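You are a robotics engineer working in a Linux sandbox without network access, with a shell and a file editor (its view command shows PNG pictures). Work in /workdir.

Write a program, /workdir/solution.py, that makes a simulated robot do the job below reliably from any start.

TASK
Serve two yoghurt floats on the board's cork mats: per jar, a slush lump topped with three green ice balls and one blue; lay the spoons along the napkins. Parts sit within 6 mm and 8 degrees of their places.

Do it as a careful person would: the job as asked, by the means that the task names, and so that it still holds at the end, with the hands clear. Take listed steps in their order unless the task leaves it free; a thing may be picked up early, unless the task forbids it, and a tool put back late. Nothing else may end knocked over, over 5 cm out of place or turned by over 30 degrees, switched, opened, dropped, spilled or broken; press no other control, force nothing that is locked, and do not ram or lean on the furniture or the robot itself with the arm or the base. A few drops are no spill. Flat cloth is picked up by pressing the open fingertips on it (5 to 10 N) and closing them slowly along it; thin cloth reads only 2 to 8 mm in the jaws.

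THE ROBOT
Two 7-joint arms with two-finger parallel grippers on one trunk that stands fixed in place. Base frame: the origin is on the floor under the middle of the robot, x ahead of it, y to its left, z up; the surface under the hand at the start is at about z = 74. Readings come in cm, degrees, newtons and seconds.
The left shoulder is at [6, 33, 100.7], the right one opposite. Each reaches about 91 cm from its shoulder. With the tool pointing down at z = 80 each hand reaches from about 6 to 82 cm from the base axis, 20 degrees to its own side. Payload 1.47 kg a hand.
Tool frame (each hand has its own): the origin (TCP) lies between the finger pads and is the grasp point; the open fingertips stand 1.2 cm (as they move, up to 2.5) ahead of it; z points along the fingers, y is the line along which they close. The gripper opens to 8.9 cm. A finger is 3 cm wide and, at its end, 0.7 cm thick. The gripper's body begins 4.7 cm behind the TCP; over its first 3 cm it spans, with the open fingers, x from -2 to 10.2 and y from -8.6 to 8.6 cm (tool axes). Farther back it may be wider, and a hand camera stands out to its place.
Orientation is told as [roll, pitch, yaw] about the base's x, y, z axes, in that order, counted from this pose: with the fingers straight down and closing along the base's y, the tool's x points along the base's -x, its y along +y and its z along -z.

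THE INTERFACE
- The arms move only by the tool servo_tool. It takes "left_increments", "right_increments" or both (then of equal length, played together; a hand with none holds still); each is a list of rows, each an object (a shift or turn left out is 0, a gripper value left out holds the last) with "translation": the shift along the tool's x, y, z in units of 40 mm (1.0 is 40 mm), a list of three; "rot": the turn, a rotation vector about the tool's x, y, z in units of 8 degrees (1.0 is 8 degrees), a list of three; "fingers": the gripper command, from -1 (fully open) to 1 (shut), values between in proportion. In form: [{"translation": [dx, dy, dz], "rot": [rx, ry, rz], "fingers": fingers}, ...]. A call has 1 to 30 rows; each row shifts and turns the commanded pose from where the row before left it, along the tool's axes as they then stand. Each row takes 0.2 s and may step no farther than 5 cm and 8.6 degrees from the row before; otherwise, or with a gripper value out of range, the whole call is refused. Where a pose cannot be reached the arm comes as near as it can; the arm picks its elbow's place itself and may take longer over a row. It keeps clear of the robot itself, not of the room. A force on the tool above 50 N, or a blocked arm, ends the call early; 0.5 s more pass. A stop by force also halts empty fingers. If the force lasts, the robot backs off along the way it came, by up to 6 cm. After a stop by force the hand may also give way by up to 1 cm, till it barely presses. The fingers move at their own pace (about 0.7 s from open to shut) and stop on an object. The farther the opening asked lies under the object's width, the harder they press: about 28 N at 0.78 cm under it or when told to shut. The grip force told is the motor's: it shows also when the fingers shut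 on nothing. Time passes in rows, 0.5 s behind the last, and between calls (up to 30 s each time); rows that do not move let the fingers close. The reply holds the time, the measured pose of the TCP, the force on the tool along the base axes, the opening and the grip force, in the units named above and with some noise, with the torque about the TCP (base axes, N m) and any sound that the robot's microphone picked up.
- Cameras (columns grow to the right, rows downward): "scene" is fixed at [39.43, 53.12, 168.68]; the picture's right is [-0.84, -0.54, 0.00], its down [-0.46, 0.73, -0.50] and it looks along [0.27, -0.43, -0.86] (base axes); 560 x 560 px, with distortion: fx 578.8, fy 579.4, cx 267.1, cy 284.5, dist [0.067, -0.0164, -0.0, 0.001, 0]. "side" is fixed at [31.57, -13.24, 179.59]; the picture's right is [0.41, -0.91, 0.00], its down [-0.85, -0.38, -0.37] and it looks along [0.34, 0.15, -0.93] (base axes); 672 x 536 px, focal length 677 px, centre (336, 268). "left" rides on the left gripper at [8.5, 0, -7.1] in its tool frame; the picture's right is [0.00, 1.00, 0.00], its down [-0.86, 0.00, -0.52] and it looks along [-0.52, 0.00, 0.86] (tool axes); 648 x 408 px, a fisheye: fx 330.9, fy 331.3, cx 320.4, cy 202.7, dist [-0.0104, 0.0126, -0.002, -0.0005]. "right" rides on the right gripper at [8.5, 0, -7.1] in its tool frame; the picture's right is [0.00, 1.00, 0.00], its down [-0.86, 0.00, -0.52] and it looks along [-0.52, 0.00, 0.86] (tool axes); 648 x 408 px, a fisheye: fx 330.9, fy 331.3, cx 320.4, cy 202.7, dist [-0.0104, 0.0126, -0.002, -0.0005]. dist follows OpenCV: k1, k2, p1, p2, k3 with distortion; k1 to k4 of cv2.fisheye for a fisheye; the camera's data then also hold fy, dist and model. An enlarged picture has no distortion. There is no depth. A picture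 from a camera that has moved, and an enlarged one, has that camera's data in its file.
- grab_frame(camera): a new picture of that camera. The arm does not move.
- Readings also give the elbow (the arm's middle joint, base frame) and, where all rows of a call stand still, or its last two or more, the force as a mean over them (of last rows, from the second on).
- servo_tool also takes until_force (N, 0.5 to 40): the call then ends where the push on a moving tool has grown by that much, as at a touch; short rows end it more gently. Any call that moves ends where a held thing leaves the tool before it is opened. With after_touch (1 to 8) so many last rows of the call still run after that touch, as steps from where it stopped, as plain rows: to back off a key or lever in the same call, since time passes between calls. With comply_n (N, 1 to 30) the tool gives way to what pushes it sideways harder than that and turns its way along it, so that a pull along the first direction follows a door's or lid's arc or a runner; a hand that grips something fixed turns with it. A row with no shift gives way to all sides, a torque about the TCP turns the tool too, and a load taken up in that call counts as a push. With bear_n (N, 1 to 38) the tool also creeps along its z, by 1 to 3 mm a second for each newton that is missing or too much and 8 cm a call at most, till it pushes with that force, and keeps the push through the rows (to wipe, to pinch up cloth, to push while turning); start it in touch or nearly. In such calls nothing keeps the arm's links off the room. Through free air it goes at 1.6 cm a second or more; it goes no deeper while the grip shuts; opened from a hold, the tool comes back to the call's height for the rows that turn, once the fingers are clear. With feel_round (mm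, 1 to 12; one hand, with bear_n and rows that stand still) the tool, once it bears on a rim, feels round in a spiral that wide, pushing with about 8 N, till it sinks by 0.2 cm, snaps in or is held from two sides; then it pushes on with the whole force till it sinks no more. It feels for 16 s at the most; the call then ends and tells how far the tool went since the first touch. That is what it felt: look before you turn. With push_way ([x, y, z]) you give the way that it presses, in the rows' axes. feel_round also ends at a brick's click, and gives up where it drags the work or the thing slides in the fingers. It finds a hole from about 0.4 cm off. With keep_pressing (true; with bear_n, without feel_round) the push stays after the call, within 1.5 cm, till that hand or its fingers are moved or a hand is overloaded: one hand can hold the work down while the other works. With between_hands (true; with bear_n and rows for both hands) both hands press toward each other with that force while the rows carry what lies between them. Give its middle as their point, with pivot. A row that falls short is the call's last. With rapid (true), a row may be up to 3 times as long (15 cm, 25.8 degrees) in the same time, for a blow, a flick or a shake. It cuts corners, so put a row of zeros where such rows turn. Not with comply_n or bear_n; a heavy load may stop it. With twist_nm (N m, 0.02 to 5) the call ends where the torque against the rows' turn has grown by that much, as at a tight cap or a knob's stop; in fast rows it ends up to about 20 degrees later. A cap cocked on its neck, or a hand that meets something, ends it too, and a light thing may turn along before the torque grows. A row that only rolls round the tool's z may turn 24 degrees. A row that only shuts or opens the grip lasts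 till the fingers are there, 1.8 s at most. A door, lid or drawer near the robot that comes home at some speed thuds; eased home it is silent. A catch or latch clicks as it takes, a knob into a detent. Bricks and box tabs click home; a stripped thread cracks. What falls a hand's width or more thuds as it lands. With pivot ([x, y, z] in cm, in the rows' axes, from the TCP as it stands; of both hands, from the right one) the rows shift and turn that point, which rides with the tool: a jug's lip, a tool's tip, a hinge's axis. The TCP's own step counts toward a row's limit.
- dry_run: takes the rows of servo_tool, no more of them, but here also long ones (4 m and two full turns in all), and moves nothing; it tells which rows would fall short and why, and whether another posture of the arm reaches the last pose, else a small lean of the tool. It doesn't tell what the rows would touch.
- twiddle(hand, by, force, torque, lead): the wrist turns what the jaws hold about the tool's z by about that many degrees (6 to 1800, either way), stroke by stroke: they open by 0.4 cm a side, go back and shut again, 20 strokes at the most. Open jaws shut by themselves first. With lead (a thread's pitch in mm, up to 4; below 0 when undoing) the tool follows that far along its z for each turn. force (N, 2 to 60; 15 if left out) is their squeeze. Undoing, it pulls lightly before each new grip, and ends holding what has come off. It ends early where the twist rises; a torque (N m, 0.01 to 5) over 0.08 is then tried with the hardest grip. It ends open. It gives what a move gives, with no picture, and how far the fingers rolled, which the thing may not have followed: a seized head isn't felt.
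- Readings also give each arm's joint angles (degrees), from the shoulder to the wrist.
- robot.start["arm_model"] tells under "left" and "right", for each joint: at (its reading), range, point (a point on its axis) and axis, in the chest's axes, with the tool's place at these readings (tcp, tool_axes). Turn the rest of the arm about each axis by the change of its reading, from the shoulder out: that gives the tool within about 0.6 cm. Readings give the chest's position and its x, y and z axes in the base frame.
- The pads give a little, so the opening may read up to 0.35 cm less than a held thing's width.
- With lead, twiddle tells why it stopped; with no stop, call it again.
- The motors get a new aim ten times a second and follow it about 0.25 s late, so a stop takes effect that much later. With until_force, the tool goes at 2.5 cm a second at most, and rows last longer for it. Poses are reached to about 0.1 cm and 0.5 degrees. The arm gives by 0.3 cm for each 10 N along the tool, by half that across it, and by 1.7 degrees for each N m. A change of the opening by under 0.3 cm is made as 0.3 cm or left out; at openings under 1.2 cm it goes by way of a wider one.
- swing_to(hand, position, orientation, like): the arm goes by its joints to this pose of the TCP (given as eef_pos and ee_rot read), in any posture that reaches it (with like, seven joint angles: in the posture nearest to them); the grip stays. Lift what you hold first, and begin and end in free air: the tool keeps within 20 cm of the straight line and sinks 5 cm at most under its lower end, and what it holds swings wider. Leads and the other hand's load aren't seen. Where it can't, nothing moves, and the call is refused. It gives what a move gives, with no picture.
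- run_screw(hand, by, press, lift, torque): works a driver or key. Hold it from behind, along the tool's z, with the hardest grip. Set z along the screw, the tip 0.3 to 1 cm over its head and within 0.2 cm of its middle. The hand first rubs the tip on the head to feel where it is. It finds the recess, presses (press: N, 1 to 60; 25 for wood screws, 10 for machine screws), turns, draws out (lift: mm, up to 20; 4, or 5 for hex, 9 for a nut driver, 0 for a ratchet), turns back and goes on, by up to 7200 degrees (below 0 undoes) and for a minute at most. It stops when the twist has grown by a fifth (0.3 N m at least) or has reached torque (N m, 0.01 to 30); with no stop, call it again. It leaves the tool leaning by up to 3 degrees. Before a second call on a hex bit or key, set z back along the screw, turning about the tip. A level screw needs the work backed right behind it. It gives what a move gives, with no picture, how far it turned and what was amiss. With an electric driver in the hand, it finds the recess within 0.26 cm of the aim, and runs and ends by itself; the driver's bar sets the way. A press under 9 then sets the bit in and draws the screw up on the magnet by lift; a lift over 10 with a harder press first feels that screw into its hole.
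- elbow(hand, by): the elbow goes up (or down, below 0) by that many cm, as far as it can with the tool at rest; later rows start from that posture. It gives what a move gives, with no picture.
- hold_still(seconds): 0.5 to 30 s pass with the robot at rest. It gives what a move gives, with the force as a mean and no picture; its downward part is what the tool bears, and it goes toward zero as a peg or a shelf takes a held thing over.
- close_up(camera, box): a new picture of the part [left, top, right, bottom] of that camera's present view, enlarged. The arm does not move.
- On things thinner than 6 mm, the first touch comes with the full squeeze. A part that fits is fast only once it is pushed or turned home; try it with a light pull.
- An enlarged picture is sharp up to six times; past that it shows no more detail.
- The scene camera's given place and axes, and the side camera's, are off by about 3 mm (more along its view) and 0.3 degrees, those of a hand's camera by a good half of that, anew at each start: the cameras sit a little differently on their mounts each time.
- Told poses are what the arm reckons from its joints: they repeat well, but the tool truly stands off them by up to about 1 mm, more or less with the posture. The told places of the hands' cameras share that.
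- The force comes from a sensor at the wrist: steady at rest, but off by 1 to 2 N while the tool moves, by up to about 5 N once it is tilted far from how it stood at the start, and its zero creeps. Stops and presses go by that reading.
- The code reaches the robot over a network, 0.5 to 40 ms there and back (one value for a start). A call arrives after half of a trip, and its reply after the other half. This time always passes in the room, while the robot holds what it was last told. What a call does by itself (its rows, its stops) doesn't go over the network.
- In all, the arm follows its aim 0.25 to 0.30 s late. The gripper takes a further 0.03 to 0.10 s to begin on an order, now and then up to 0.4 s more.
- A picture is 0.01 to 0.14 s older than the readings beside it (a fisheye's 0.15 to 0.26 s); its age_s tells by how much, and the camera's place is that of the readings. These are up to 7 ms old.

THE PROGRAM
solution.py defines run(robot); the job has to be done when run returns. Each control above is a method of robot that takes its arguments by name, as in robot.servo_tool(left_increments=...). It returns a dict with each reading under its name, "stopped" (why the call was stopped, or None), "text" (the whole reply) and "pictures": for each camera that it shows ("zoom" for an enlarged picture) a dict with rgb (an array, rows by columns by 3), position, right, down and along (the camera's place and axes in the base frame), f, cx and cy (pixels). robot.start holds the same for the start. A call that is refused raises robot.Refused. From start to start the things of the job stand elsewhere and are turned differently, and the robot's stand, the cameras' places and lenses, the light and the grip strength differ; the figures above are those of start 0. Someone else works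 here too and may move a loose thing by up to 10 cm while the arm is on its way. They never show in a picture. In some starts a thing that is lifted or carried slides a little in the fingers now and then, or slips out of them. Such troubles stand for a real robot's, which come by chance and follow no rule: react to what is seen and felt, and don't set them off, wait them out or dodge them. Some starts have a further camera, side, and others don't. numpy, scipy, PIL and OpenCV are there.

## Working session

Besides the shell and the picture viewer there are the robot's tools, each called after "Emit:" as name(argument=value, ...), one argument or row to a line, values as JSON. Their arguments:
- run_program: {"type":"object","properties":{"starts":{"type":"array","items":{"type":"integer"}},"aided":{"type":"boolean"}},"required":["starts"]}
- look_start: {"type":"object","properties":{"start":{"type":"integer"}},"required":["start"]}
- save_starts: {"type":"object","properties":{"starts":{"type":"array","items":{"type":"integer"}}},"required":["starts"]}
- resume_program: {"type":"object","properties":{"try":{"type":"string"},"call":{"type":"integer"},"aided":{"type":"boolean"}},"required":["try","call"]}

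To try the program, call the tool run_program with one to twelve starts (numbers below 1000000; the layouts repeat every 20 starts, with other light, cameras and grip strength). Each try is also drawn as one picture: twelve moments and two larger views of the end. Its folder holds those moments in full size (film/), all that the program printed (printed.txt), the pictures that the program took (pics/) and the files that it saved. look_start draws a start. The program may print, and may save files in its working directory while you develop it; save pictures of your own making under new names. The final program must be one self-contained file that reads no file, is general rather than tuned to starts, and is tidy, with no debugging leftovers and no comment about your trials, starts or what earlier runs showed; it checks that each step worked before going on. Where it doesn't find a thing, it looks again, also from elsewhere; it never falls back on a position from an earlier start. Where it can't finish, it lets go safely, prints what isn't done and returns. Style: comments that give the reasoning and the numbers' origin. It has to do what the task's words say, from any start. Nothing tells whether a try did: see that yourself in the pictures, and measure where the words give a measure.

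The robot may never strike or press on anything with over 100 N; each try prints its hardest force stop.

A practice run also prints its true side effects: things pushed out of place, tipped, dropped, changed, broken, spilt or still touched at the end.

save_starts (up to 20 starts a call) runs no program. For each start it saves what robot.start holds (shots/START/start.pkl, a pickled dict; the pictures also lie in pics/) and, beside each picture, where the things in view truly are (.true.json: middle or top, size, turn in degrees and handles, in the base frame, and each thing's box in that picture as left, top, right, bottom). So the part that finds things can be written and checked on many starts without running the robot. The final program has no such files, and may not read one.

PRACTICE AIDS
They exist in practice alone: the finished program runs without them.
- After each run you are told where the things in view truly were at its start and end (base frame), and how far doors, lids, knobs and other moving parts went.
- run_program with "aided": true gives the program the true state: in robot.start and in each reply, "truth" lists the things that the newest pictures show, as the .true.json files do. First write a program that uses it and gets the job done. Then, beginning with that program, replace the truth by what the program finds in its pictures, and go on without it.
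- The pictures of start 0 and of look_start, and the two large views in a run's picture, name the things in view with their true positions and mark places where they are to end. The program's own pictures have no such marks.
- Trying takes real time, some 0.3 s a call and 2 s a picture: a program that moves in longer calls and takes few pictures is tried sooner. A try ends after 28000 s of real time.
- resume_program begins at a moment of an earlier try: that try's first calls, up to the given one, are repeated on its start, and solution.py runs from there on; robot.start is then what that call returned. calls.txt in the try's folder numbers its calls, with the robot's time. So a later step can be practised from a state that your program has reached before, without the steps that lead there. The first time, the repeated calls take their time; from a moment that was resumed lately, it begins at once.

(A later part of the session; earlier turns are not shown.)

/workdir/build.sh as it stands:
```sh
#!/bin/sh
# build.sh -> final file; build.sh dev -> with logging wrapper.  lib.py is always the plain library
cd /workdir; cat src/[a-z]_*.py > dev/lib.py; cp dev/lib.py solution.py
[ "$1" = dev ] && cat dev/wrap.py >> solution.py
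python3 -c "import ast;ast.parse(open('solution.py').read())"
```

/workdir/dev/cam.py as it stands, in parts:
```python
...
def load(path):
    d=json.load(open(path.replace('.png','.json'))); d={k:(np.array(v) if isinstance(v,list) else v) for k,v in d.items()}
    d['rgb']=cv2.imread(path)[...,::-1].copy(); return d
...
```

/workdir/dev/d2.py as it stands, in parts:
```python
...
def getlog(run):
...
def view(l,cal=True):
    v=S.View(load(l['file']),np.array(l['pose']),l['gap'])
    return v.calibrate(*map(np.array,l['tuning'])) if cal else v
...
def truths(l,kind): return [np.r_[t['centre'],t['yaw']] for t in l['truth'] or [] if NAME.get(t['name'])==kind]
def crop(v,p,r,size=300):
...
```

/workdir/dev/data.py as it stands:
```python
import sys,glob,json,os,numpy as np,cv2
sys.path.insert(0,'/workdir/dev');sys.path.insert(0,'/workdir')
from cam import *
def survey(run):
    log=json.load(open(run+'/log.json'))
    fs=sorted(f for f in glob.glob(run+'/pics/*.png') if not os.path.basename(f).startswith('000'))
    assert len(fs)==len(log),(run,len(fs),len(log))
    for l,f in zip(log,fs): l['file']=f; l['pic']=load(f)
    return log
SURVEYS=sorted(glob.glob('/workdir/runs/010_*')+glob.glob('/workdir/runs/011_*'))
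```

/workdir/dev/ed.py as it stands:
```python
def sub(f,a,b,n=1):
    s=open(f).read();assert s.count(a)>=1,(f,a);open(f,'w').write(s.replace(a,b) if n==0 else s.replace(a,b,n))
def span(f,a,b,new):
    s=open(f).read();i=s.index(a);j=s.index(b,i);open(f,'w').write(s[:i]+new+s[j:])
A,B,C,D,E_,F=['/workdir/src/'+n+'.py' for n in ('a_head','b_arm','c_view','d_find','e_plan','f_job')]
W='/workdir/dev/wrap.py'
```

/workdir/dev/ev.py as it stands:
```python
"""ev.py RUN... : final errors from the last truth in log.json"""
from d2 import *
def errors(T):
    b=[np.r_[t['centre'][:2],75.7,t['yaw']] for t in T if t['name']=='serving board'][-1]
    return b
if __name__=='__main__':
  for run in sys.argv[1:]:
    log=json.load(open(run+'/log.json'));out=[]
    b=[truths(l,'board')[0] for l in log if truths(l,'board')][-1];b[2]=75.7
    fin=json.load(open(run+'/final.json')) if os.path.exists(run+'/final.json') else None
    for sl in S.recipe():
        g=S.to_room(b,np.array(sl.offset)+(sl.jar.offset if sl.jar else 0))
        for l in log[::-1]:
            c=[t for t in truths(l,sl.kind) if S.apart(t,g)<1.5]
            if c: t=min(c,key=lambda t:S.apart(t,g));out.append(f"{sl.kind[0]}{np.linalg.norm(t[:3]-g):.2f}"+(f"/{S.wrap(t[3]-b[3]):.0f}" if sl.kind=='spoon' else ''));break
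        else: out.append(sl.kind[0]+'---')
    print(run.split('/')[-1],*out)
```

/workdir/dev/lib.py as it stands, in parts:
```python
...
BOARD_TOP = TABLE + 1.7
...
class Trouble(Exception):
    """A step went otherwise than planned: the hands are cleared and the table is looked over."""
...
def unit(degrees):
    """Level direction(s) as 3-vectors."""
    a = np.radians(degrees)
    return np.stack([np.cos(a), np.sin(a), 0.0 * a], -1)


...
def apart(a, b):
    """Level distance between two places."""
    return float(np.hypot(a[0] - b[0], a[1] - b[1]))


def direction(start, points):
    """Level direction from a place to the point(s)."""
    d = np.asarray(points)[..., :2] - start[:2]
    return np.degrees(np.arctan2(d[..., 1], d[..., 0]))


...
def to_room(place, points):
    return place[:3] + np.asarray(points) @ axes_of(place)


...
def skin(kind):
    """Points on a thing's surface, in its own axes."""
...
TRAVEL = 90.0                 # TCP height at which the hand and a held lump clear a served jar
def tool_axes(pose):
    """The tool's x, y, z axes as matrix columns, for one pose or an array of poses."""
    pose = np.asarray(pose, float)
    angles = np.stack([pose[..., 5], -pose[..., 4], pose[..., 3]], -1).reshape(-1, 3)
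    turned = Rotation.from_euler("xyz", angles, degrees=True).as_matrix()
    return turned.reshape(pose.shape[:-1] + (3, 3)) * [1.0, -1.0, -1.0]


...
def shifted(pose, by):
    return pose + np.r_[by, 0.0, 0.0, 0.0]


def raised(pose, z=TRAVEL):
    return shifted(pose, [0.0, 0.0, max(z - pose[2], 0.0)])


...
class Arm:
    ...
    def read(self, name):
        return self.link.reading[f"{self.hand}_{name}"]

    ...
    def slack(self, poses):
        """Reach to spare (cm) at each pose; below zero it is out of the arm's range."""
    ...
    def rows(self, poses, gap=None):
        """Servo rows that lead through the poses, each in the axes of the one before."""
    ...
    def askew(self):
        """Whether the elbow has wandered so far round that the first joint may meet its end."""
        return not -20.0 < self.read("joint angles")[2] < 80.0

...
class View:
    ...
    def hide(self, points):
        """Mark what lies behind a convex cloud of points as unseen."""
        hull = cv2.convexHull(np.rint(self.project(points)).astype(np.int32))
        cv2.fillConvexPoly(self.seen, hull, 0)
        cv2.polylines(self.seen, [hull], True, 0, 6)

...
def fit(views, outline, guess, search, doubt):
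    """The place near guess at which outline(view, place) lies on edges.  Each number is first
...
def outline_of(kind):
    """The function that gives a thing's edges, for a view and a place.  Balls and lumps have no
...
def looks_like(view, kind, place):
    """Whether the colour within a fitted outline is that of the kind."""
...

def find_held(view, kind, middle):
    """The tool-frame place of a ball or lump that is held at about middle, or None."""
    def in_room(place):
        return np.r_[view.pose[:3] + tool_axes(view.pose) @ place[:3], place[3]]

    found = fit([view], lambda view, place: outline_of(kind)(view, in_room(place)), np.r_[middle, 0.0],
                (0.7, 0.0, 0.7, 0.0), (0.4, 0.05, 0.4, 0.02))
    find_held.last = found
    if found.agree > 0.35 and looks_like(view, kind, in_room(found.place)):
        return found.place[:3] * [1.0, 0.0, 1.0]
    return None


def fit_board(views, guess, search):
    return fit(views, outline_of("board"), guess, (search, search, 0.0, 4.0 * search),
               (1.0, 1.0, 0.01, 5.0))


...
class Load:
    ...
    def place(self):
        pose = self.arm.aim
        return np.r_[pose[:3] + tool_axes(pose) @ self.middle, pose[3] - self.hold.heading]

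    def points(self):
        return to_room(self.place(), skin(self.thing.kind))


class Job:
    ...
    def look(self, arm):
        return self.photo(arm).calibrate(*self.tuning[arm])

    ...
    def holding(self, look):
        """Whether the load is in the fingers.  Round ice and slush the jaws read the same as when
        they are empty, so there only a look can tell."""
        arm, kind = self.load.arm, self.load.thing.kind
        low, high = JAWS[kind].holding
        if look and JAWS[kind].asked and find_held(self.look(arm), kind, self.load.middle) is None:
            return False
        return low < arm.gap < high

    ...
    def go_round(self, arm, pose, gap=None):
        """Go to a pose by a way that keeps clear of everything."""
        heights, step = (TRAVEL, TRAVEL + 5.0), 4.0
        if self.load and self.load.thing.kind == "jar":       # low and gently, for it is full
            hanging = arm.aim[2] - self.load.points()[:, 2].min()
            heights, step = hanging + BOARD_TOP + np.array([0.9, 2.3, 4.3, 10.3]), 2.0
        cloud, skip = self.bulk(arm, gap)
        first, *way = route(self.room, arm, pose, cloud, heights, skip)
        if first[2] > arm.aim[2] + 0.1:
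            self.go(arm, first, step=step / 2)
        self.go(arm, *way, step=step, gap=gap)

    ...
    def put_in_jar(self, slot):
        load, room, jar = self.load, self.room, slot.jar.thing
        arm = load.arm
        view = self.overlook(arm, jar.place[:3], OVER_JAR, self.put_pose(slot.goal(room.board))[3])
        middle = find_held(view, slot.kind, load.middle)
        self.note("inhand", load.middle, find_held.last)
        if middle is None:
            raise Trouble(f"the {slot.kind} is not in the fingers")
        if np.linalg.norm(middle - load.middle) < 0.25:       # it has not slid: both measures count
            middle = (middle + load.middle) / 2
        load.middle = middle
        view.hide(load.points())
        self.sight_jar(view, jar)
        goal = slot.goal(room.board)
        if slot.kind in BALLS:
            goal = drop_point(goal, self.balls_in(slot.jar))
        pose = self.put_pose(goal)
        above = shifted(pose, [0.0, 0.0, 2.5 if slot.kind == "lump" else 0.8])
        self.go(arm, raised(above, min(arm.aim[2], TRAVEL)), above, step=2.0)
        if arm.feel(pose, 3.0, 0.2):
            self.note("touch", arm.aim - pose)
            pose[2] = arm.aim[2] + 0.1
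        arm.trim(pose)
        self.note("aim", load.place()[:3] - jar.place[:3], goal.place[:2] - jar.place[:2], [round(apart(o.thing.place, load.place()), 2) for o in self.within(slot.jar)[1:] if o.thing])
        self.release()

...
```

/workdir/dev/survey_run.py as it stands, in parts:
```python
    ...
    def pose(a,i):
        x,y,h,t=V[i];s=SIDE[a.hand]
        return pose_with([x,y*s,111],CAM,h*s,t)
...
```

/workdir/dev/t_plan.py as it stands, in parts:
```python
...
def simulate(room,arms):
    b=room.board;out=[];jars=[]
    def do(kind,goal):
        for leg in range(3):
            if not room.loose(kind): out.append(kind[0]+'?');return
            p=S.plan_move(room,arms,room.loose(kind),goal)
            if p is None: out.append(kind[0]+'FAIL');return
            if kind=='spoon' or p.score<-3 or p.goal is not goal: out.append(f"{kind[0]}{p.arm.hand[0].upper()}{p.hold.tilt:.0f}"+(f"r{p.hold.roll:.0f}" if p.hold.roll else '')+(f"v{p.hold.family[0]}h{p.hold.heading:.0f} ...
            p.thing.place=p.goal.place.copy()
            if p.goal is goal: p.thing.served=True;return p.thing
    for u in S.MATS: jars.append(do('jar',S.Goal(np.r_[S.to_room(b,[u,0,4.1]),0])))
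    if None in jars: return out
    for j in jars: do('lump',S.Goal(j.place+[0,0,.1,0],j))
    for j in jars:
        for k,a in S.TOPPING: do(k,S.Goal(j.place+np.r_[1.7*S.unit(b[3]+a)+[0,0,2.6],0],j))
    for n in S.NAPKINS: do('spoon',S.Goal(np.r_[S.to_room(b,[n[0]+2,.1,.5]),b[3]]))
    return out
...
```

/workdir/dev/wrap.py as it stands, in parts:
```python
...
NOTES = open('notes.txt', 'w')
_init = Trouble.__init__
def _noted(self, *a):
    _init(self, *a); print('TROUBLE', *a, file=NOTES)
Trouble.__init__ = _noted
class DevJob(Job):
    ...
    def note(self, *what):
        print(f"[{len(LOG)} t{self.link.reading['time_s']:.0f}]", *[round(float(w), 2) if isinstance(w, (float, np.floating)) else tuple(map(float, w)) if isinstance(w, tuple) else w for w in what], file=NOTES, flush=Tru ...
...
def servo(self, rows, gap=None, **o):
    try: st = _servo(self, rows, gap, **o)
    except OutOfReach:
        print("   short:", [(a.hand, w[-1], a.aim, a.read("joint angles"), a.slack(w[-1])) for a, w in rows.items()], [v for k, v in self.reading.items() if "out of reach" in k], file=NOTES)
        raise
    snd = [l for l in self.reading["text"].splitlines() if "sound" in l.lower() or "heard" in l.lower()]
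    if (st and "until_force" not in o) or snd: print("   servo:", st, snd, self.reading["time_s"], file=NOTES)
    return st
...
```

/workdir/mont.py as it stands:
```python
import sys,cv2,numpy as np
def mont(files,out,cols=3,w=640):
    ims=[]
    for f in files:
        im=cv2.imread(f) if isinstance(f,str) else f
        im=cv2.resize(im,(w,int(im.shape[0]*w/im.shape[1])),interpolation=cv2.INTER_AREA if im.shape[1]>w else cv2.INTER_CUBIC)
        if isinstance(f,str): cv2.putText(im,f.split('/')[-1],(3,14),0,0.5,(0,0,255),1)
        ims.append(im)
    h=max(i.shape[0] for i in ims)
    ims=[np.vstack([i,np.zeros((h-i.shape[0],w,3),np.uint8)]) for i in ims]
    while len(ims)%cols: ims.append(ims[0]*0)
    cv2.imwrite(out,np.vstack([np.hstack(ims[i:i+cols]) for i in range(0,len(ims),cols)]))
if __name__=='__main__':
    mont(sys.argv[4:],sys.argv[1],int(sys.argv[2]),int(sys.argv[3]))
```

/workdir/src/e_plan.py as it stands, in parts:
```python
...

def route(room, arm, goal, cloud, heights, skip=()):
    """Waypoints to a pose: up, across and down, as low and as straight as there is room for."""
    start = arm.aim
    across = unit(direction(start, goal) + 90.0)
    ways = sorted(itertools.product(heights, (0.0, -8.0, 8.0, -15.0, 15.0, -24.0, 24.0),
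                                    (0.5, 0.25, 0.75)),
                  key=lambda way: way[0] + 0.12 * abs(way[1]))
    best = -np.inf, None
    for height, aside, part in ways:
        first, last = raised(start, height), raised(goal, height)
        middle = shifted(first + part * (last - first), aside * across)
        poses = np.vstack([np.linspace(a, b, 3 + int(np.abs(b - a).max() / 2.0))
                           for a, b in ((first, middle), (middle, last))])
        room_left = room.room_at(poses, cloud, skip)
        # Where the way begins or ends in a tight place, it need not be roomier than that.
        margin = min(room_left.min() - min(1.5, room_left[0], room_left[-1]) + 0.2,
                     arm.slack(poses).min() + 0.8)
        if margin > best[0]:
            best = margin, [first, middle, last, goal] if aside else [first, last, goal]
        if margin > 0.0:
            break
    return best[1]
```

Emit:
run_program(
  starts=[0,2],
  aided=true,
)

```text
start 0: the program ran to its end; ended at 1200 s after 791 calls; force stops 0; side effects: none; picture: runs/021_start0/film.png
truly, at the start (base frame, cm): serving board middle [72.7, 3.4, 74.9], turned 95.0 degrees; glass jar middle [70.4, 43.0, 78.6], turned -114.0 degrees; slush lump middle [56.8, 40.8, 75.7], turned -79.0 degrees; float spoon middle [76.9, -18.6, 76.1], turned -97.0 degrees; green ice ball middle [54.2, 3.0, 75.2], turned 37.0 degrees; green ice ball middle [52.5, -37.7, 75.2], turned 174.0 degrees; green ice ball middle [57.3, -3.5, 75.2], turned 18.0 degrees; blue ice ball middle [52.1, -6.5, 75.2], turned -139.0 degrees; glass jar middle [55.7, 18.6, 78.6], turned -150.0 degrees; slush lump middle [58.3, 33.0, 75.7], turned -79.0 degrees; float spoon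 middle [76.2, -23.8, 76.1], turned -97.0 degrees; green ice ball middle [59.5, 7.4, 75.2], turned 148.0 degrees; green ice ball middle [59.8, -10.2, 75.2], turned 175.0 degrees; green ice ball middle [66.6, -39.6, 75.2], turned -160.0 degrees; blue ice ball middle [40.4, -5.1, 75.2], turned -157.0 degrees; ice ball mould middle [60.5, -24.0, 74.4], turned -90.0 degrees
truly, at the end (base frame, cm): serving board middle [72.7, 3.4, 74.9], turned 95.0 degrees; glass jar middle [72.3, 8.5, 79.8], turned -144.0 degrees; slush lump middle [73.6, -7.5, 79.9], turned -85.0 degrees; float spoon middle [71.5, 16.4, 76.2], turned 96.0 degrees; green ice ball middle [71.0, 7.0, 82.4], turned 53.0 degrees; green ice ball middle [72.2, -6.3, 82.4], turned -177.0 degrees; green ice ball middle [72.6, -8.8, 82.4], turned 4.0 degrees; blue ice ball middle [74.8, -6.2, 82.4], turned -155.0 degrees; glass jar middle [73.8, -7.5, 79.8], turned -180.0 degrees; slush lump middle [72.1, 8.6, 79.9], turned -87.0 degrees; float spoon middle [73.0, 0.5, 76.2], turned 95.0 degrees; green ice ball middle [70.8, 9.7, 82.4], turned 161.0 degrees; green ice ball middle [73.6, 7.5, 82.4], turned -135.0 degrees; green ice ball middle [75.1, -8.7, 82.4], turned -146.0 degrees; blue ice ball middle [73.4, 9.9, 82.4], turned -120.0 degrees; slush dish middle [57.6, 36.9, 74.4], turned -79.0 degrees
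Both floats are served.

start 2: the program ran to its end; ended at 1051 s after 695 calls; force stops 0; side effects: none; picture: runs/021_start2/film.png
truly, at the start (base frame, cm): serving board middle [65.3, 1.7, 74.9], turned -178.0 degrees; glass jar middle [61.3, 22.7, 78.6], turned -52.0 degrees; slush lump middle [37.6, 32.0, 75.7], turned -77.0 degrees; float spoon middle [75.5, -23.3, 76.1], turned -91.0 degrees; green ice ball middle [77.5, -10.4, 75.2], turned 55.0 degrees; green ice ball middle [69.7, -9.8, 75.2], turned 2.0 degrees; green ice ball middle [45.1, -33.2, 75.2], turned 90.0 degrees; blue ice ball middle [44.3, -4.3, 75.2], turned 120.0 degrees; glass jar middle [74.4, 24.4, 78.6], turned -44.0 degrees; slush lump middle [39.4, 24.3, 75.7], turned -77.0 degrees; float spoon middle [75.3, -28.5, 76.1], turned -91.0 degrees; green ice ball middle [46.1, -8.8, 75.2], turned -169.0 degrees; green ice ball middle [39.4, 10.9, 75.2], turned 152.0 degrees; green ice ball middle [41.2, -19.3, 75.2], turned -64.0 degrees; blue ice ball middle [62.8, -11.1, 75.2], turned 61.0 degrees; slush dish middle [38.5, 28.1, 74.4], turned -77.0 degrees
truly, at the end (base frame, cm): serving board middle [65.3, 1.7, 74.9], turned -178.0 degrees; glass jar middle [76.2, 2.0, 79.8], turned -67.0 degrees; slush lump middle [60.1, 1.7, 79.9], turned -108.0 degrees; float spoon middle [52.2, 1.2, 76.2], turned -178.0 degrees; green ice ball middle [61.4, 2.7, 82.4], turned 86.0 degrees; green ice ball middle [59.0, 0.2, 82.4], turned -5.0 degrees; green ice ball middle [61.4, 0.2, 82.4], turned 122.0 degrees; blue ice ball middle [75.1, 3.1, 82.4], turned 134.0 degrees; glass jar middle [60.2, 1.5, 79.8], turned -75.0 degrees; slush lump middle [76.4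, 2.0, 79.9], turned -31.0 degrees; float spoon middle [68.2, 1.7, 76.2], turned -178.0 degrees; green ice ball middle [77.5, 3.3, 82.4], turned -129.0 degrees; green ice ball middle [77.5, 0.9, 82.4], turned 152.0 degrees; green ice ball middle [75.0, 0.6, 82.4], turned -41.0 degrees; blue ice ball middle [58.9, 2.8, 82.4], turned 85.0 degrees; slush dish middle [38.5, 28.1, 74.4], turned -77.0 degrees
Both floats are served.
```

```bash
cd /workdir/dev; sed -i 's/for k,a in S.TOPPING/for k,a,_ in S.TOPPING/' t_plan.py; python3 ev.py ../runs/021_start*; python3 drops.py ../runs/021_start* | cut -c1-150; grep -E "TROUBLE|short|swing|stuck|servo|no stroke|touch" ../runs/021_start*/notes.txt | cut -c15-230;  grep -E "stroke|stock" ../runs/021_start2/notes.txt | cut -c1-170 | head -36
```

```text
021_start0 j0.15 j0.12 l0.08 l0.27 g0.10 g0.20 g0.12 b0.04 g0.16 g0.25 g0.23 b0.20 s0.17/0 s0.07/1
021_start2 j0.13 j0.11 l0.14 l0.27 g0.06 g0.25 g0.06 b0.18 g0.22 g0.14 g0.12 b0.17 s0.10/0 s0.12/0
/021_start0 29 tilt8 h3.2 r1.33 nb [] rnb [] land [-0.08  0.05] moved [] lumpr 1.28
/021_start0 34 tilt8 h3.1 r1.48 nb [2.76] rnb [2.06] land [-0.05 -0.02] moved [0.14] lumpr 1.50
/021_start0 39 tilt16 h3.4 r1.49 nb [2.69 3.56] rnb [2.08 1.92] land [-0.06 -0.04] moved [0. 0.] lumpr 1.68
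/021_start0 46 tilt16 h3.5 r1.72 nb [2.64 2.89 3.77] rnb [2.02 2.06 1.98] land [-0.81 -0.34] moved [0.28 0.   0.28] lumpr 1.79
/021_start0 54 tilt8 h3.1 r1.46 nb [] rnb [] land [-0.01 -0.02] moved [] lumpr 1.48
/021_start0 59 tilt8 h3.2 r1.40 nb [2.68] rnb [2.05] land [ 0.04 -0.01] moved [0.] lumpr 1.34
/021_start0 67 tilt8 h3.1 r1.55 nb [2.72 3.52] rnb [1.98 1.97] land [-0.03 -0.  ] moved [0. 0.] lumpr 1.86
/021_start0 73 tilt8 h3.2 r1.76 nb [2.54 3.03 3.73] rnb [2.   2.02 1.91] land [-1.17  0.37] moved [0.22 0.22 1.03] lumpr 1.85
/021_start2 29 tilt24 h3.5 r1.55 nb [] rnb [] land [0.01 0.01] moved [] lumpr 1.55
/021_start2 34 tilt16 h3.4 r1.49 nb [2.75] rnb [1.98] land [ 0.03 -0.03] moved [0.] lumpr 1.62
/021_start2 39 tilt24 h3.6 r1.65 nb [2.64 3.58] rnb [1.98 1.92] land [-0.02 -0.01] moved [0. 0.] lumpr 1.59
/021_start2 44 tilt16 h3.3 r1.47 nb [2.52 2.57 3.45] rnb [1.98 1.98 1.92] land [-0.09 -0.02] moved [0. 0. 0.] lumpr 1.48
/021_start2 51 tilt0 h3.0 r1.35 nb [] rnb [] land [-0.02 -0.  ] moved [] lumpr 1.56
/021_start2 56 tilt0 h3.0 r1.40 nb [2.62] rnb [1.91] land [-0.04 -0.01] moved [0.] lumpr 1.45
/021_start2 61 tilt0 h2.9 r1.54 nb [2.75 3.5 ] rnb [1.98 1.91] land [0.   0.04] moved [0. 0.] lumpr 1.48
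/021_start2 66 tilt0 h3.0 r1.66 nb [2.07 2.92 3.52] rnb [1.91 1.91 1.91] land [-1.42 -0.19] moved [0.78 0.42 0.22] lumpr 1.44
art0/notes.txt:   swing left [ 32.  48. 100.   0.   0.   0.] [-2.7, -37.7, -21.8, 142.0, -13.5, 74.4, -16.6]
art0/notes.txt:   swing right [ 32. -48. 100.  -0.   0.   0.] [10.9, -42.7, -32.0, 142.0, -21.4, 76.8, -8.6]
art0/notes.txt:TROUBLE an arm fell short of its aim
art0/notes.txt:   short: [('left', array([66.7 , -0.06, 91.04,  5.3 , 16.  ,  0.  ]), array([71.13,  0.46, 89.94,  5.5 , 47.6 , -0.3 ]), [29.6, 72.5, 44.3, 30.8, 94.1, -61.6, -110.4], np.float64(6.577684695877181))] 
art0/notes.txt:TROUBLE an arm fell short of its aim
art0/notes.txt:   short: [('left', array([ 71.13,   0.46, 100.  ,   5.5 ,  47.6 ,  -0.3 ]), array([70.99,  0.6 , 91.63,  5.6 , 47.7 , -0.4 ]), [29.9, 72.3, 47.4, 28.1, 92.8, -63.5, -113.2], np.float64(10.895146160117
art0/notes.txt:TROUBLE an arm fell short of its aim
art0/notes.txt:   short: [('left', array([ 70.99,   0.6 , 100.  ,   5.6 ,  47.7 ,  -0.4 ]), array([70.93,  0.67, 92.15,  5.6 , 47.7 , -0.5 ]), [29.3, 71.5, 48.1, 29.3, 92.2, -63.9, -112.9], np.float64(11.115899528226
art0/notes.txt:TROUBLE an arm fell short of its aim
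art0/notes.txt:   short: [('left', array([ 70.93,   0.67, 100.  ,   5.6 ,  47.7 ,  -0.5 ]), array([70.75,  0.79, 94.04,  5.5 , 48.  , -0.6 ]), [29.8, 70.9, 49.6, 26.7, 92.2, -65.2, -115.7], np.float64(11.225903416325
art0/notes.txt:TROUBLE an arm fell short of its aim
art0/notes.txt:   short: [('left', array([ 70.75,   0.79, 100.  ,   5.5 ,  48.  ,  -0.6 ]), array([70.59,  0.97, 94.55,  5.5 , 47.9 , -0.6 ]), [27.1, 68.8, 52.2, 32.8, 89.5, -66.0, -112.6], np.float64(11.550975756304
art0/notes.txt:TROUBLE an arm fell short of its aim
art0/notes.txt:   short: [('left', array([ 70.59,   0.97, 100.  ,   5.5 ,  47.9 ,  -0.6 ]), array([70.53,  1.03, 95.21,  5.4 , 47.9 , -0.5 ]), [30.0, 70.8, 52.7, 24.8, 90.3, -66.8, -117.8], np.float64(11.754067327663
art0/notes.txt:TROUBLE an arm fell short of its aim
art0/notes.txt:   short: [('left', array([ 70.53,   1.03, 100.  ,   5.4 ,  47.9 ,  -0.5 ]), array([70.47,  1.17, 95.74,  5.5 , 47.9 , -0.5 ]), [28.2, 68.8, 52.3, 29.4, 90.6, -66.9, -115.5], np.float64(11.829255409405
art0/notes.txt:TROUBLE an arm fell short of its aim
art0/notes.txt:   short: [('left', array([ 70.47,   1.17, 100.  ,   5.5 ,  47.9 ,  -0.5 ]), array([70.4 ,  1.29, 96.23,  5.5 , 47.9 , -0.6 ]), [28.3, 68.6, 52.5, 28.7, 90.8, -67.2, -116.3], np.float64(11.937517321896
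art0/notes.txt:TROUBLE an arm fell short of its aim
art0/notes.txt:   short: [('left', array([ 70.4 ,   1.29, 100.  ,   5.5 ,  47.9 ,  -0.6 ]), array([70.3 ,  1.42, 96.77,  5.5 , 47.9 , -0.6 ]), [29.3, 69.0, 52.6, 25.7, 91.3, -67.7, -118.4], np.float64(12.082591753572
art0/notes.txt:TROUBLE an arm fell short of its aim
art0/notes.txt:   short: [('left', array([ 70.3 ,   1.42, 100.  ,   5.5 ,  47.9 ,  -0.6 ]), array([70.16,  1.49, 97.62,  5.5 , 48.  , -0.6 ]), [28.7, 68.0, 53.5, 26.8, 90.8, -68.3, -118.3], np.float64(12.234319369171
art0/notes.txt:TROUBLE an arm fell short of its aim
art0/notes.txt:   short: [('left', array([ 70.16,   1.49, 100.  ,   5.5 ,  48.  ,  -0.6 ]), array([70.01,  1.6 , 98.74,  5.1 , 48.5 , -0.3 ]), [29.4, 67.9, 55.1, 24.8, 89.5, -69.3, -120.1], np.float64(12.410332391805
art0/notes.txt:TROUBLE an arm fell short of its aim
art0/notes.txt:   short: [('left', array([ 70.01,   1.6 , 100.  ,   5.1 ,  48.5 ,  -0.3 ]), array([69.94,  1.7 , 99.13,  5.1 , 48.5 , -0.3 ]), [27.9, 66.5, 55.4, 28.2, 89.3, -69.5, -118.5], np.float64(12.714185029674
art0/notes.txt:   swing left [ 69.94   1.7  100.     5.1   48.5   -0.3 ] [27.5, 65.5, 55.4, 29.0, 89.7, -69.8, -118.6]
art0/notes.txt:   swing left [ 32.  48. 100.   0.   0.   0.] [-108.6, 43.0, 113.6, 120.8, 140.7, -81.9, -161.3]
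art2/notes.txt:   swing right [ 32. -48. 100.  -0.   0.   0.] [9.9, -42.2, -31.1, 141.9, -20.7, 76.8, -9.2]
art2/notes.txt:   swing left [ 32.  48. 100.   0.   0.   0.] [-1.5, -39.0, -22.7, 142.9, -14.6, 74.2, -15.5]
art2/notes.txt:   swing right [ 32. -48. 100.   0.   0.   0.] [38.4, -60.6, -46.8, 139.8, -39.0, 90.5, 10.6]
[20 t170] stock [ 0.84 -0.19] off 0.86
[20 t193] stroke [-98.77   0.    16.  ] [-0.75  0.2   0.  ] -0.09 0.7 2.6 [0.6 0.2 2.6]
[21 t199] stock [0.06 0.02] off 0.06
[25 t236] stock [-0.8   0.37] off 0.88
[25 t256] stroke [-30.08   0.     0.  ] [ 0.7  -0.35  0.  ] -0.04 1.0 1.9 [-0.4  1.5  3.5]
[26 t261] stock [-0.06  0.15] off 0.16
[30 t293] stock [0.07 0.04] [ 1.1  -1.05] off 0.08 0.21
[30 t309] stroke [-23.76  16.     0.  ] [ 0.78 -0.69  0.14] -0.08 0.6 1.6 [-0.6  0.4  0.5]
[31 t313] stock [0.09 0.05] [ 1.47 -1.38] off 0.1 0.28
[35 t347] stock [0.1  0.05] [ 1.5  -1.37] [-1.24 -0.93] off 0.11 0.31 0.34
[35 t366] stroke [-98.78   0.    16.  ] [ 0.  -1.4  0. ] -0.18 0.5 0.8 [-0.4  0.4  0.5]
[36 t372] stock [0.07 0.04] [ 1.5  -1.39] [-1.32 -1.55] off 0.08 0.31 0.32
[40 t403] stock [0.05 0.05] [ 1.46 -1.36] [-1.35 -1.54] [0.88 1.18] off 0.07 0.27 0.32 0.31
[40 t425] stroke [ 21.23   8.   -16.  ] [1.27 0.29 0.11] -0.07 0.2 0.4 [-0.5  0.9  0.6]
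[41 t430] stock [0.16 0.14] [ 1.55 -1.3 ] [-1.27 -1.49] [1.56 1.26] off 0.21 0.31 0.24 0.37
[45 t463] stock [0.08 0.05] [ 1.48 -1.35] [-1.36 -1.53] [1.53 1.24] [-1.09  1.  ] off 0.09 0.28 0.32 0.34 0.26
[45 t477] stroke [-68.77  16.     8.  ] [-0.39  0.   -0.05] -0.1 0.2 0.3 [-0.5  0.6  0.1]
[46 t482] stock [0.05 0.05] [ 1.48 -1.37] [-1.31 -1.54] [1.42 1.34] [-1.07  0.99] off 0.07 0.29 0.3 0.24 0.27
[46 t502] stroke [-113.77   -8.     16.  ] [-0.39  0.39 -0.06] -0.03 0.5 0.7 [-0.8  0.2  1.1]
[47 t508] stock [0.05 0.06] [ 1.2  -1.09] [-1.31 -1.55] [1.42 1.34] [-1.08  0.99] off 0.08 0.11 0.32 0.25 0.27
[47 t529] stroke [21.23 24.    0.  ] [0.2 0.3 0. ] -0.14 0.5 1.3 [-0.6  0.6  0.7]
[48 t533] stock [0.14 0.07] [ 1.28 -1.14] [-1.24 -1.43] [1.4  1.36] [-1.07  0.99] off 0.15 0.05 0.18 0.24 0.27
[52 t579] stock [-0.07  0.14] [ 1.07 -0.97] off 0.15 0.29
[52 t595] stroke [-27.44  -8.     0.  ] [ 0.8 -0.9  0. ] -0.12 -0.2 0.2 [0.2 0.6 0.2]
[53 t600] stock [-0.08  0.24] [ 1.49 -1.39] off 0.25 0.31
[57 t636] stock [-0.02  0.18] [ 1.53 -1.38] [-1.14 -0.83] off 0.18 0.33 0.43
[57 t652] stroke [47.55  8.    0.  ] [-0.2 -1.5  0. ] -0.18 -0.5 -0.4 [0.5 0.5 0. ]
[58 t657] stock [-0.02  0.15] [ 1.54 -1.38] [-1.28 -1.54] off 0.15 0.34 0.3
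[62 t688] stock [-0.02  0.19] [ 1.51 -1.42] [-1.26 -1.54] [0.73 1.23] off 0.19 0.34 0.29 0.46
[62 t704] stroke [32.55 -8.    0.  ] [1.5 0.2 0. ] -0.24 0.1 1.0 [-0.1  0.8  1.1]
[63 t708] stock [-0.02  0.16] [ 1.53 -1.38] [-1.27 -1.55] [1.4  1.39] off 0.16 0.33 0.3 0.25
[67 t740] stock [-0.05  0.16] [ 1.38 -1.56] [-0.99 -1.79] [0.72 0.68] [-1.84  0.45] off 0.17 0.4 0.57 0.74 0.94
[67 t757] stroke [-27.44   8.     0.  ] [0.4 1.4 0. ] -0.12 0.1 0.6 [0.5 0.2 0.1]
[68 t761] stock [-0.05  0.23] [ 1.37 -1.54] [-1.01 -1.75] [0.84 0.81] [-1.46  1.1 ] off 0.23 0.37 0.52 0.57 0.21
[68 t779] stroke [17.51 -8.    0.  ] [0.7 0.9 0. ] -0.17 0.9 0.5 [0.2 0.7 0.9]
[69 t784] stock [-0.03  0.18] [ 1.31 -1.54] [-1.04 -1.76] [1.08 1.09] [-1.44  1.07] off 0.18 0.36 0.52 0.2 0.21
```

```bash
cd /workdir/dev && cat > t.py <<'E'
from d2 import *
ims=[]
for run in sys.argv[1:]:
  log=getlog(run)
  for i,l in enumerate(log):
    if l['load'] and l['load'][0] in S.BALLS and 'put_in_jar' in l['by']:
        k=l['load'][0];p=np.array(l['pose']);held=max(truths(l,k),key=lambda t:t[2]);mid=(held[:3]-p[:3])@S.tool_axes(p)
        v=view(l);m=S.find_held(v,k,np.array(l['load'][1]));f=S.find_held.last
        j=min(truths(l,'jar'),key=lambda j:S.apart(j,v.eye))
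        v.hide(S.to_room(np.r_[held[:3],0],S.skin(k)))
        rim=S.fit([v],S.outline_of('jar'),np.r_[j[:3],0],(1,1,0,0),(2,2,.02,.04))
        print(run,i,k,'true',mid,'pick err',np.array(l['load'][1])-mid,'fit err',f.place[:3]-mid,round(f.agree,2),'rim err',(rim.place[:3]-j[:3])@S.tool_axes(p))
        if k=='blue':
            im,draw=crop(v,held,2.2,300);draw(S.outline_of(k)(v,np.r_[p[:3]+S.tool_axes(p)@f.place[:3],f.place[3]]));ims.append(im)
cv2.imwrite('/tmp/a.png',np.hstack(ims[:4]))
E
python3 t.py 021_start0 021_start2
```

```text
021_start0 28 green true [0.03 0.05 1.69] pick err [-0.03 -0.05 -0.02] fit err [-0.25 -0.03  0.14] 0.84 rim err [-0.02 -0.07  0.01]
021_start0 33 green true [-0.07  0.02  1.77] pick err [ 0.03 -0.02 -0.04] fit err [ 0.03 -0.09 -0.12] 0.81 rim err [-0.02 -0.05  0.01]
021_start0 38 green true [ 0.02 -0.04  1.75] pick err [ 0.02  0.04 -0.05] fit err [-0.05  0.01 -0.02] 0.89 rim err [-0.01 -0.06  0.01]
021_start0 45 blue true [0.   0.07 1.65] pick err [-0.03 -0.07  0.03] fit err [-0.22 -0.07  0.31] 0.84 rim err [ 0.01 -0.05  0.02]
021_start0 53 green true [0.01 0.   1.75] pick err [-0.03 -0.   -0.01] fit err [ 0.1  -0.   -0.05] 0.94 rim err [-0.02 -0.04  0.01]
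021_start0 58 green true [-0.04  0.03  1.71] pick err [ 0.01 -0.03 -0.02] fit err [-0.18 -0.04  0.17] 0.82 rim err [-0.03 -0.04  0.01]
021_start0 66 green true [-0.11  0.07  1.76] pick err [-0.06 -0.07 -0.03] fit err [-0.16 -0.07  0.1 ] 1.0 rim err [-0.05 -0.01  0.01]
021_start0 72 blue true [-0.01  0.04  1.69] pick err [-0.04 -0.04 -0.  ] fit err [-0.44 -0.07  0.37] 0.57 rim err [-0.06 -0.02 -0.  ]
021_start2 28 green true [-0.04  0.02  1.76] pick err [ 0.02 -0.02 -0.06] fit err [-0.09 -0.03  0.06] 0.87 rim err [-0.02 -0.06  0.01]
021_start2 33 green true [-0.08  0.02  1.72] pick err [ 0.05 -0.02 -0.03] fit err [ 0.11 -0.03 -0.08] 0.76 rim err [-0.01 -0.03  0.01]
021_start2 38 green true [-0.05 -0.04  1.75] pick err [ 0.07  0.04 -0.02] fit err [-0.18 -0.01  0.08] 0.87 rim err [-0.02 -0.04  0.01]
021_start2 43 blue true [ 0.02 -0.02  1.75] pick err [-0.08  0.02 -0.  ] fit err [-0.13  0.01  0.1 ] 0.62 rim err [ 0.01 -0.06  0.02]
021_start2 50 green true [ 0.03 -0.03  1.68] pick err [-0.02  0.03 -0.03] fit err [ 0.16  0.06 -0.1 ] 1.0 rim err [ 0.05 -0.02  0.03]
021_start2 55 green true [0.09 0.01 1.69] pick err [-0.03 -0.01 -0.04] fit err [-0.2  -0.03  0.14] 0.97 rim err [0.04 0.   0.03]
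021_start2 60 green true [-0.35 -0.01  1.84] pick err [-0.06  0.01 -0.02] fit err [-0.07  0.04  0.03] 0.95 rim err [ 0.04 -0.01  0.02]
021_start2 65 blue true [ 0.07 -0.04  1.69] pick err [-0.09  0.04 -0.04] fit err [-0.57  0.07  0.67] 0.85 rim err [ 0.02 -0.05  0.02]
```

View /tmp/a.png

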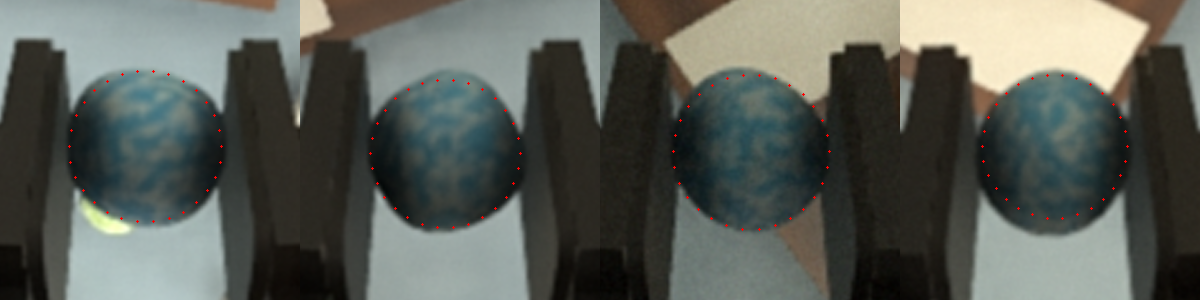

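```bash
cd /workdir/dev && python3 - <<'E'
from ed import *
span(D,'def find_held(','def fit_board(','''def slide_of(view, kind, middle):
    """How far a ball or lump that was taken at the tool-frame point middle has slid toward the
    fingertips; None if it is gone.  One view can't tell which way it slid, as the outline is too
    lumpy to give its distance, so that is taken to be downward."""
    def in_room(place):
        return np.r_[view.pose[:3] + tool_axes(view.pose) @ place[:3], place[3]]

    found = fit([view], lambda view, place: outline_of(kind)(view, in_room(place)), np.r_[middle, 0.0],
                (0.0, 0.0, 1.0, 0.15), (0.02, 0.05, 1.0, 0.1))
    slide_of.last = found
    if found.agree > 0.35 and looks_like(view, kind, in_room(found.place)):
        return found.place[2] - middle[2]
    return None


''')
sub(F,'find_held(self.look(arm), kind','slide_of(self.look(arm), kind')
span(F,'        middle = find_held(view','        view.hide(load.points())','''        slide = slide_of(view, slot.kind, load.middle)
        self.note("inhand", load.middle, slide, slide_of.last.agree)
        if slide is None:
            raise Trouble(f"the {slot.kind} is not in the fingers")
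        if abs(slide) > 0.3:      # less than that is within the measure's scatter
            load.middle[2] += slide
''')
span(E_,'def route(','    best = -np.inf, None\n    for height','''def route(room, arm, goal, cloud, heights, tilts, skip=()):
    """Waypoints to a pose: up, across and down, as low and as straight as there is room for, and
    on the way tilted by no more than the first of the tilts that the arm's reach allows."""
    start = arm.aim
    across = unit(direction(start, goal) + 90.0)
    ways = sorted(itertools.product(heights, (0.0, -8.0, 8.0, -15.0, 15.0, -24.0, 24.0), tilts,
                                    (0.5, 0.25, 0.75)),
                  key=lambda way: way[0] + 0.12 * abs(way[1]))
''')
sub(E_,'''    for height, aside, part in ways:
        first, last = raised(start, height), raised(goal, height)
        middle = shifted(first + part * (last - first), aside * across)
''','''    for height, aside, tilt, part in ways:
        first, last = raised(start, height), raised(goal, height)
        middle = shifted(first + part * (last - first), aside * across)
        bent = aside or middle[4] > tilt
        middle[4] = min(middle[4], tilt)
''')
sub(E_,'[first, middle, last, goal] if aside else','[first, middle, last, goal] if bent else')
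sub(F,'''        heights, step = (TRAVEL, TRAVEL + 5.0), 4.0
''','''        # Tilted further at mid range, the tool lines up with the forearm and the wrist flips.
        heights, step = (TRAVEL, TRAVEL + 5.0), 4.0
        tilts = (24.0, 90.0) if apart(arm.aim, pose) > 12.0 else (90.0,)
''')
sub(F,'''            heights, step = hanging + BOARD_TOP + np.array([0.9, 2.3, 4.3, 10.3]), 2.0
''','''            heights, step = hanging + BOARD_TOP + np.array([0.9, 2.3, 4.3, 10.3]), 2.0
            tilts = (90.0,)
''')
sub(F,'cloud, heights, skip)','cloud, heights, tilts, skip)')
sub(B,'''        """Whether the elbow has wandered so far round that the first joint may meet its end."""
        return not -20.0 < self.read("joint angles")[2] < 80.0''','''        """Whether the elbow has wandered so far round that the first joint may meet its end, or
        the wrist has flipped, which costs 15 cm of reach."""
        angles = self.read("joint angles")
        return not -20.0 < angles[2] < 80.0 or abs(angles[4]) > 90.0 or angles[5] < 0.0''')
sub(W,'''        print("   short:", [(a.hand, w[-1], a.aim, a.read("joint angles"), a.slack(w[-1])) for a, w in rows.items()], [v for k, v in self.reading.items() if "out of reach" in k], file=NOTES)''','''        print("   short:", *[f'{a.hand} {w[-1].round()} {a.aim.round()} {np.round(a.read("joint angles"))} {a.slack(w[-1]):.1f}' for a, w in rows.items()], [v[-70:] for k, v in self.reading.items() if "out of reach" in k], file=NOTES)''')
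sub(W,"_init(self, *a); print('TROUBLE', *a, file=NOTES)","_init(self, *a)\n    if not isinstance(self, OutOfReach): print('TROUBLE', *a, file=NOTES)")
E
../build.sh dev; cat > t.py <<'E'
from d2 import *
for run in sys.argv[1:]:
  log=getlog(run);out=[];emp=[]
  for i,l in enumerate(log):
    if l['load'] and 'put_in_jar' in l['by']:
        k=l['load'][0];s=S.slide_of(view(l),k,np.array(l['load'][1]));out.append(f"{k[0]}{s if s is None else round(s,2)}/{S.slide_of.last.agree:.1f}")
        m=log[i+1].copy();m['gap']=l['gap']
        s=S.slide_of(view(m),k,np.array(l['load'][1]));emp.append('-' if s is None else f'{k}!{s:.1f}')
  print(run,*out,'|',*emp)
E
python3 t.py 021_start0 021_start2 016_start{0,1,2,4}
```

```text
021_start0 l-0.05/0.6 l0.12/0.8 g-0.07/0.8 g-0.08/0.8 g-0.04/0.9 b0.09/0.8 g0.1/0.9 g-0.02/0.8 g0.04/1.0 b0.27/0.6 | - - - - - - - - - -
021_start2 l-0.09/0.7 l0.12/0.7 g-0.0/0.8 g0.01/0.8 g-0.16/0.9 b-0.02/0.7 g0.11/1.0 g0.01/1.0 g0.04/0.9 b0.23/0.9 | - - - - - - - - - -
016_start0 l0.08/0.6 l0.05/0.7 g-0.02/0.9 g-0.06/0.9 g0.04/1.0 b0.04/0.8 g0.12/0.9 g0.05/0.8 g0.1/1.0 b-0.07/0.7 | - - - - - - - - - -
016_start1 l0.17/0.8 l0.14/0.7 g0.11/1.0 g0.24/0.9 g0.1/1.0 b-0.03/0.8 g0.07/0.9 g-0.1/0.9 g0.01/1.0 b-0.06/0.7 | - - - - - - - - - -
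016_start2 l-0.11/0.7 l0.18/0.7 g0.04/0.9 g-0.13/0.8 g-0.1/0.9 b-0.08/0.6 g0.06/1.0 g-0.06/1.0 g0.09/1.0 b0.21/0.8 | - - - - - - - - - -
016_start4 l0.18/0.9 l0.01/0.6 g-0.18/1.0 g-0.02/1.0 g-0.02/1.0 b-0.05/0.6 g0.06/0.9 g-0.13/1.0 g0.11/1.0 b0.23/0.8 | - - - - - - - - - -
```

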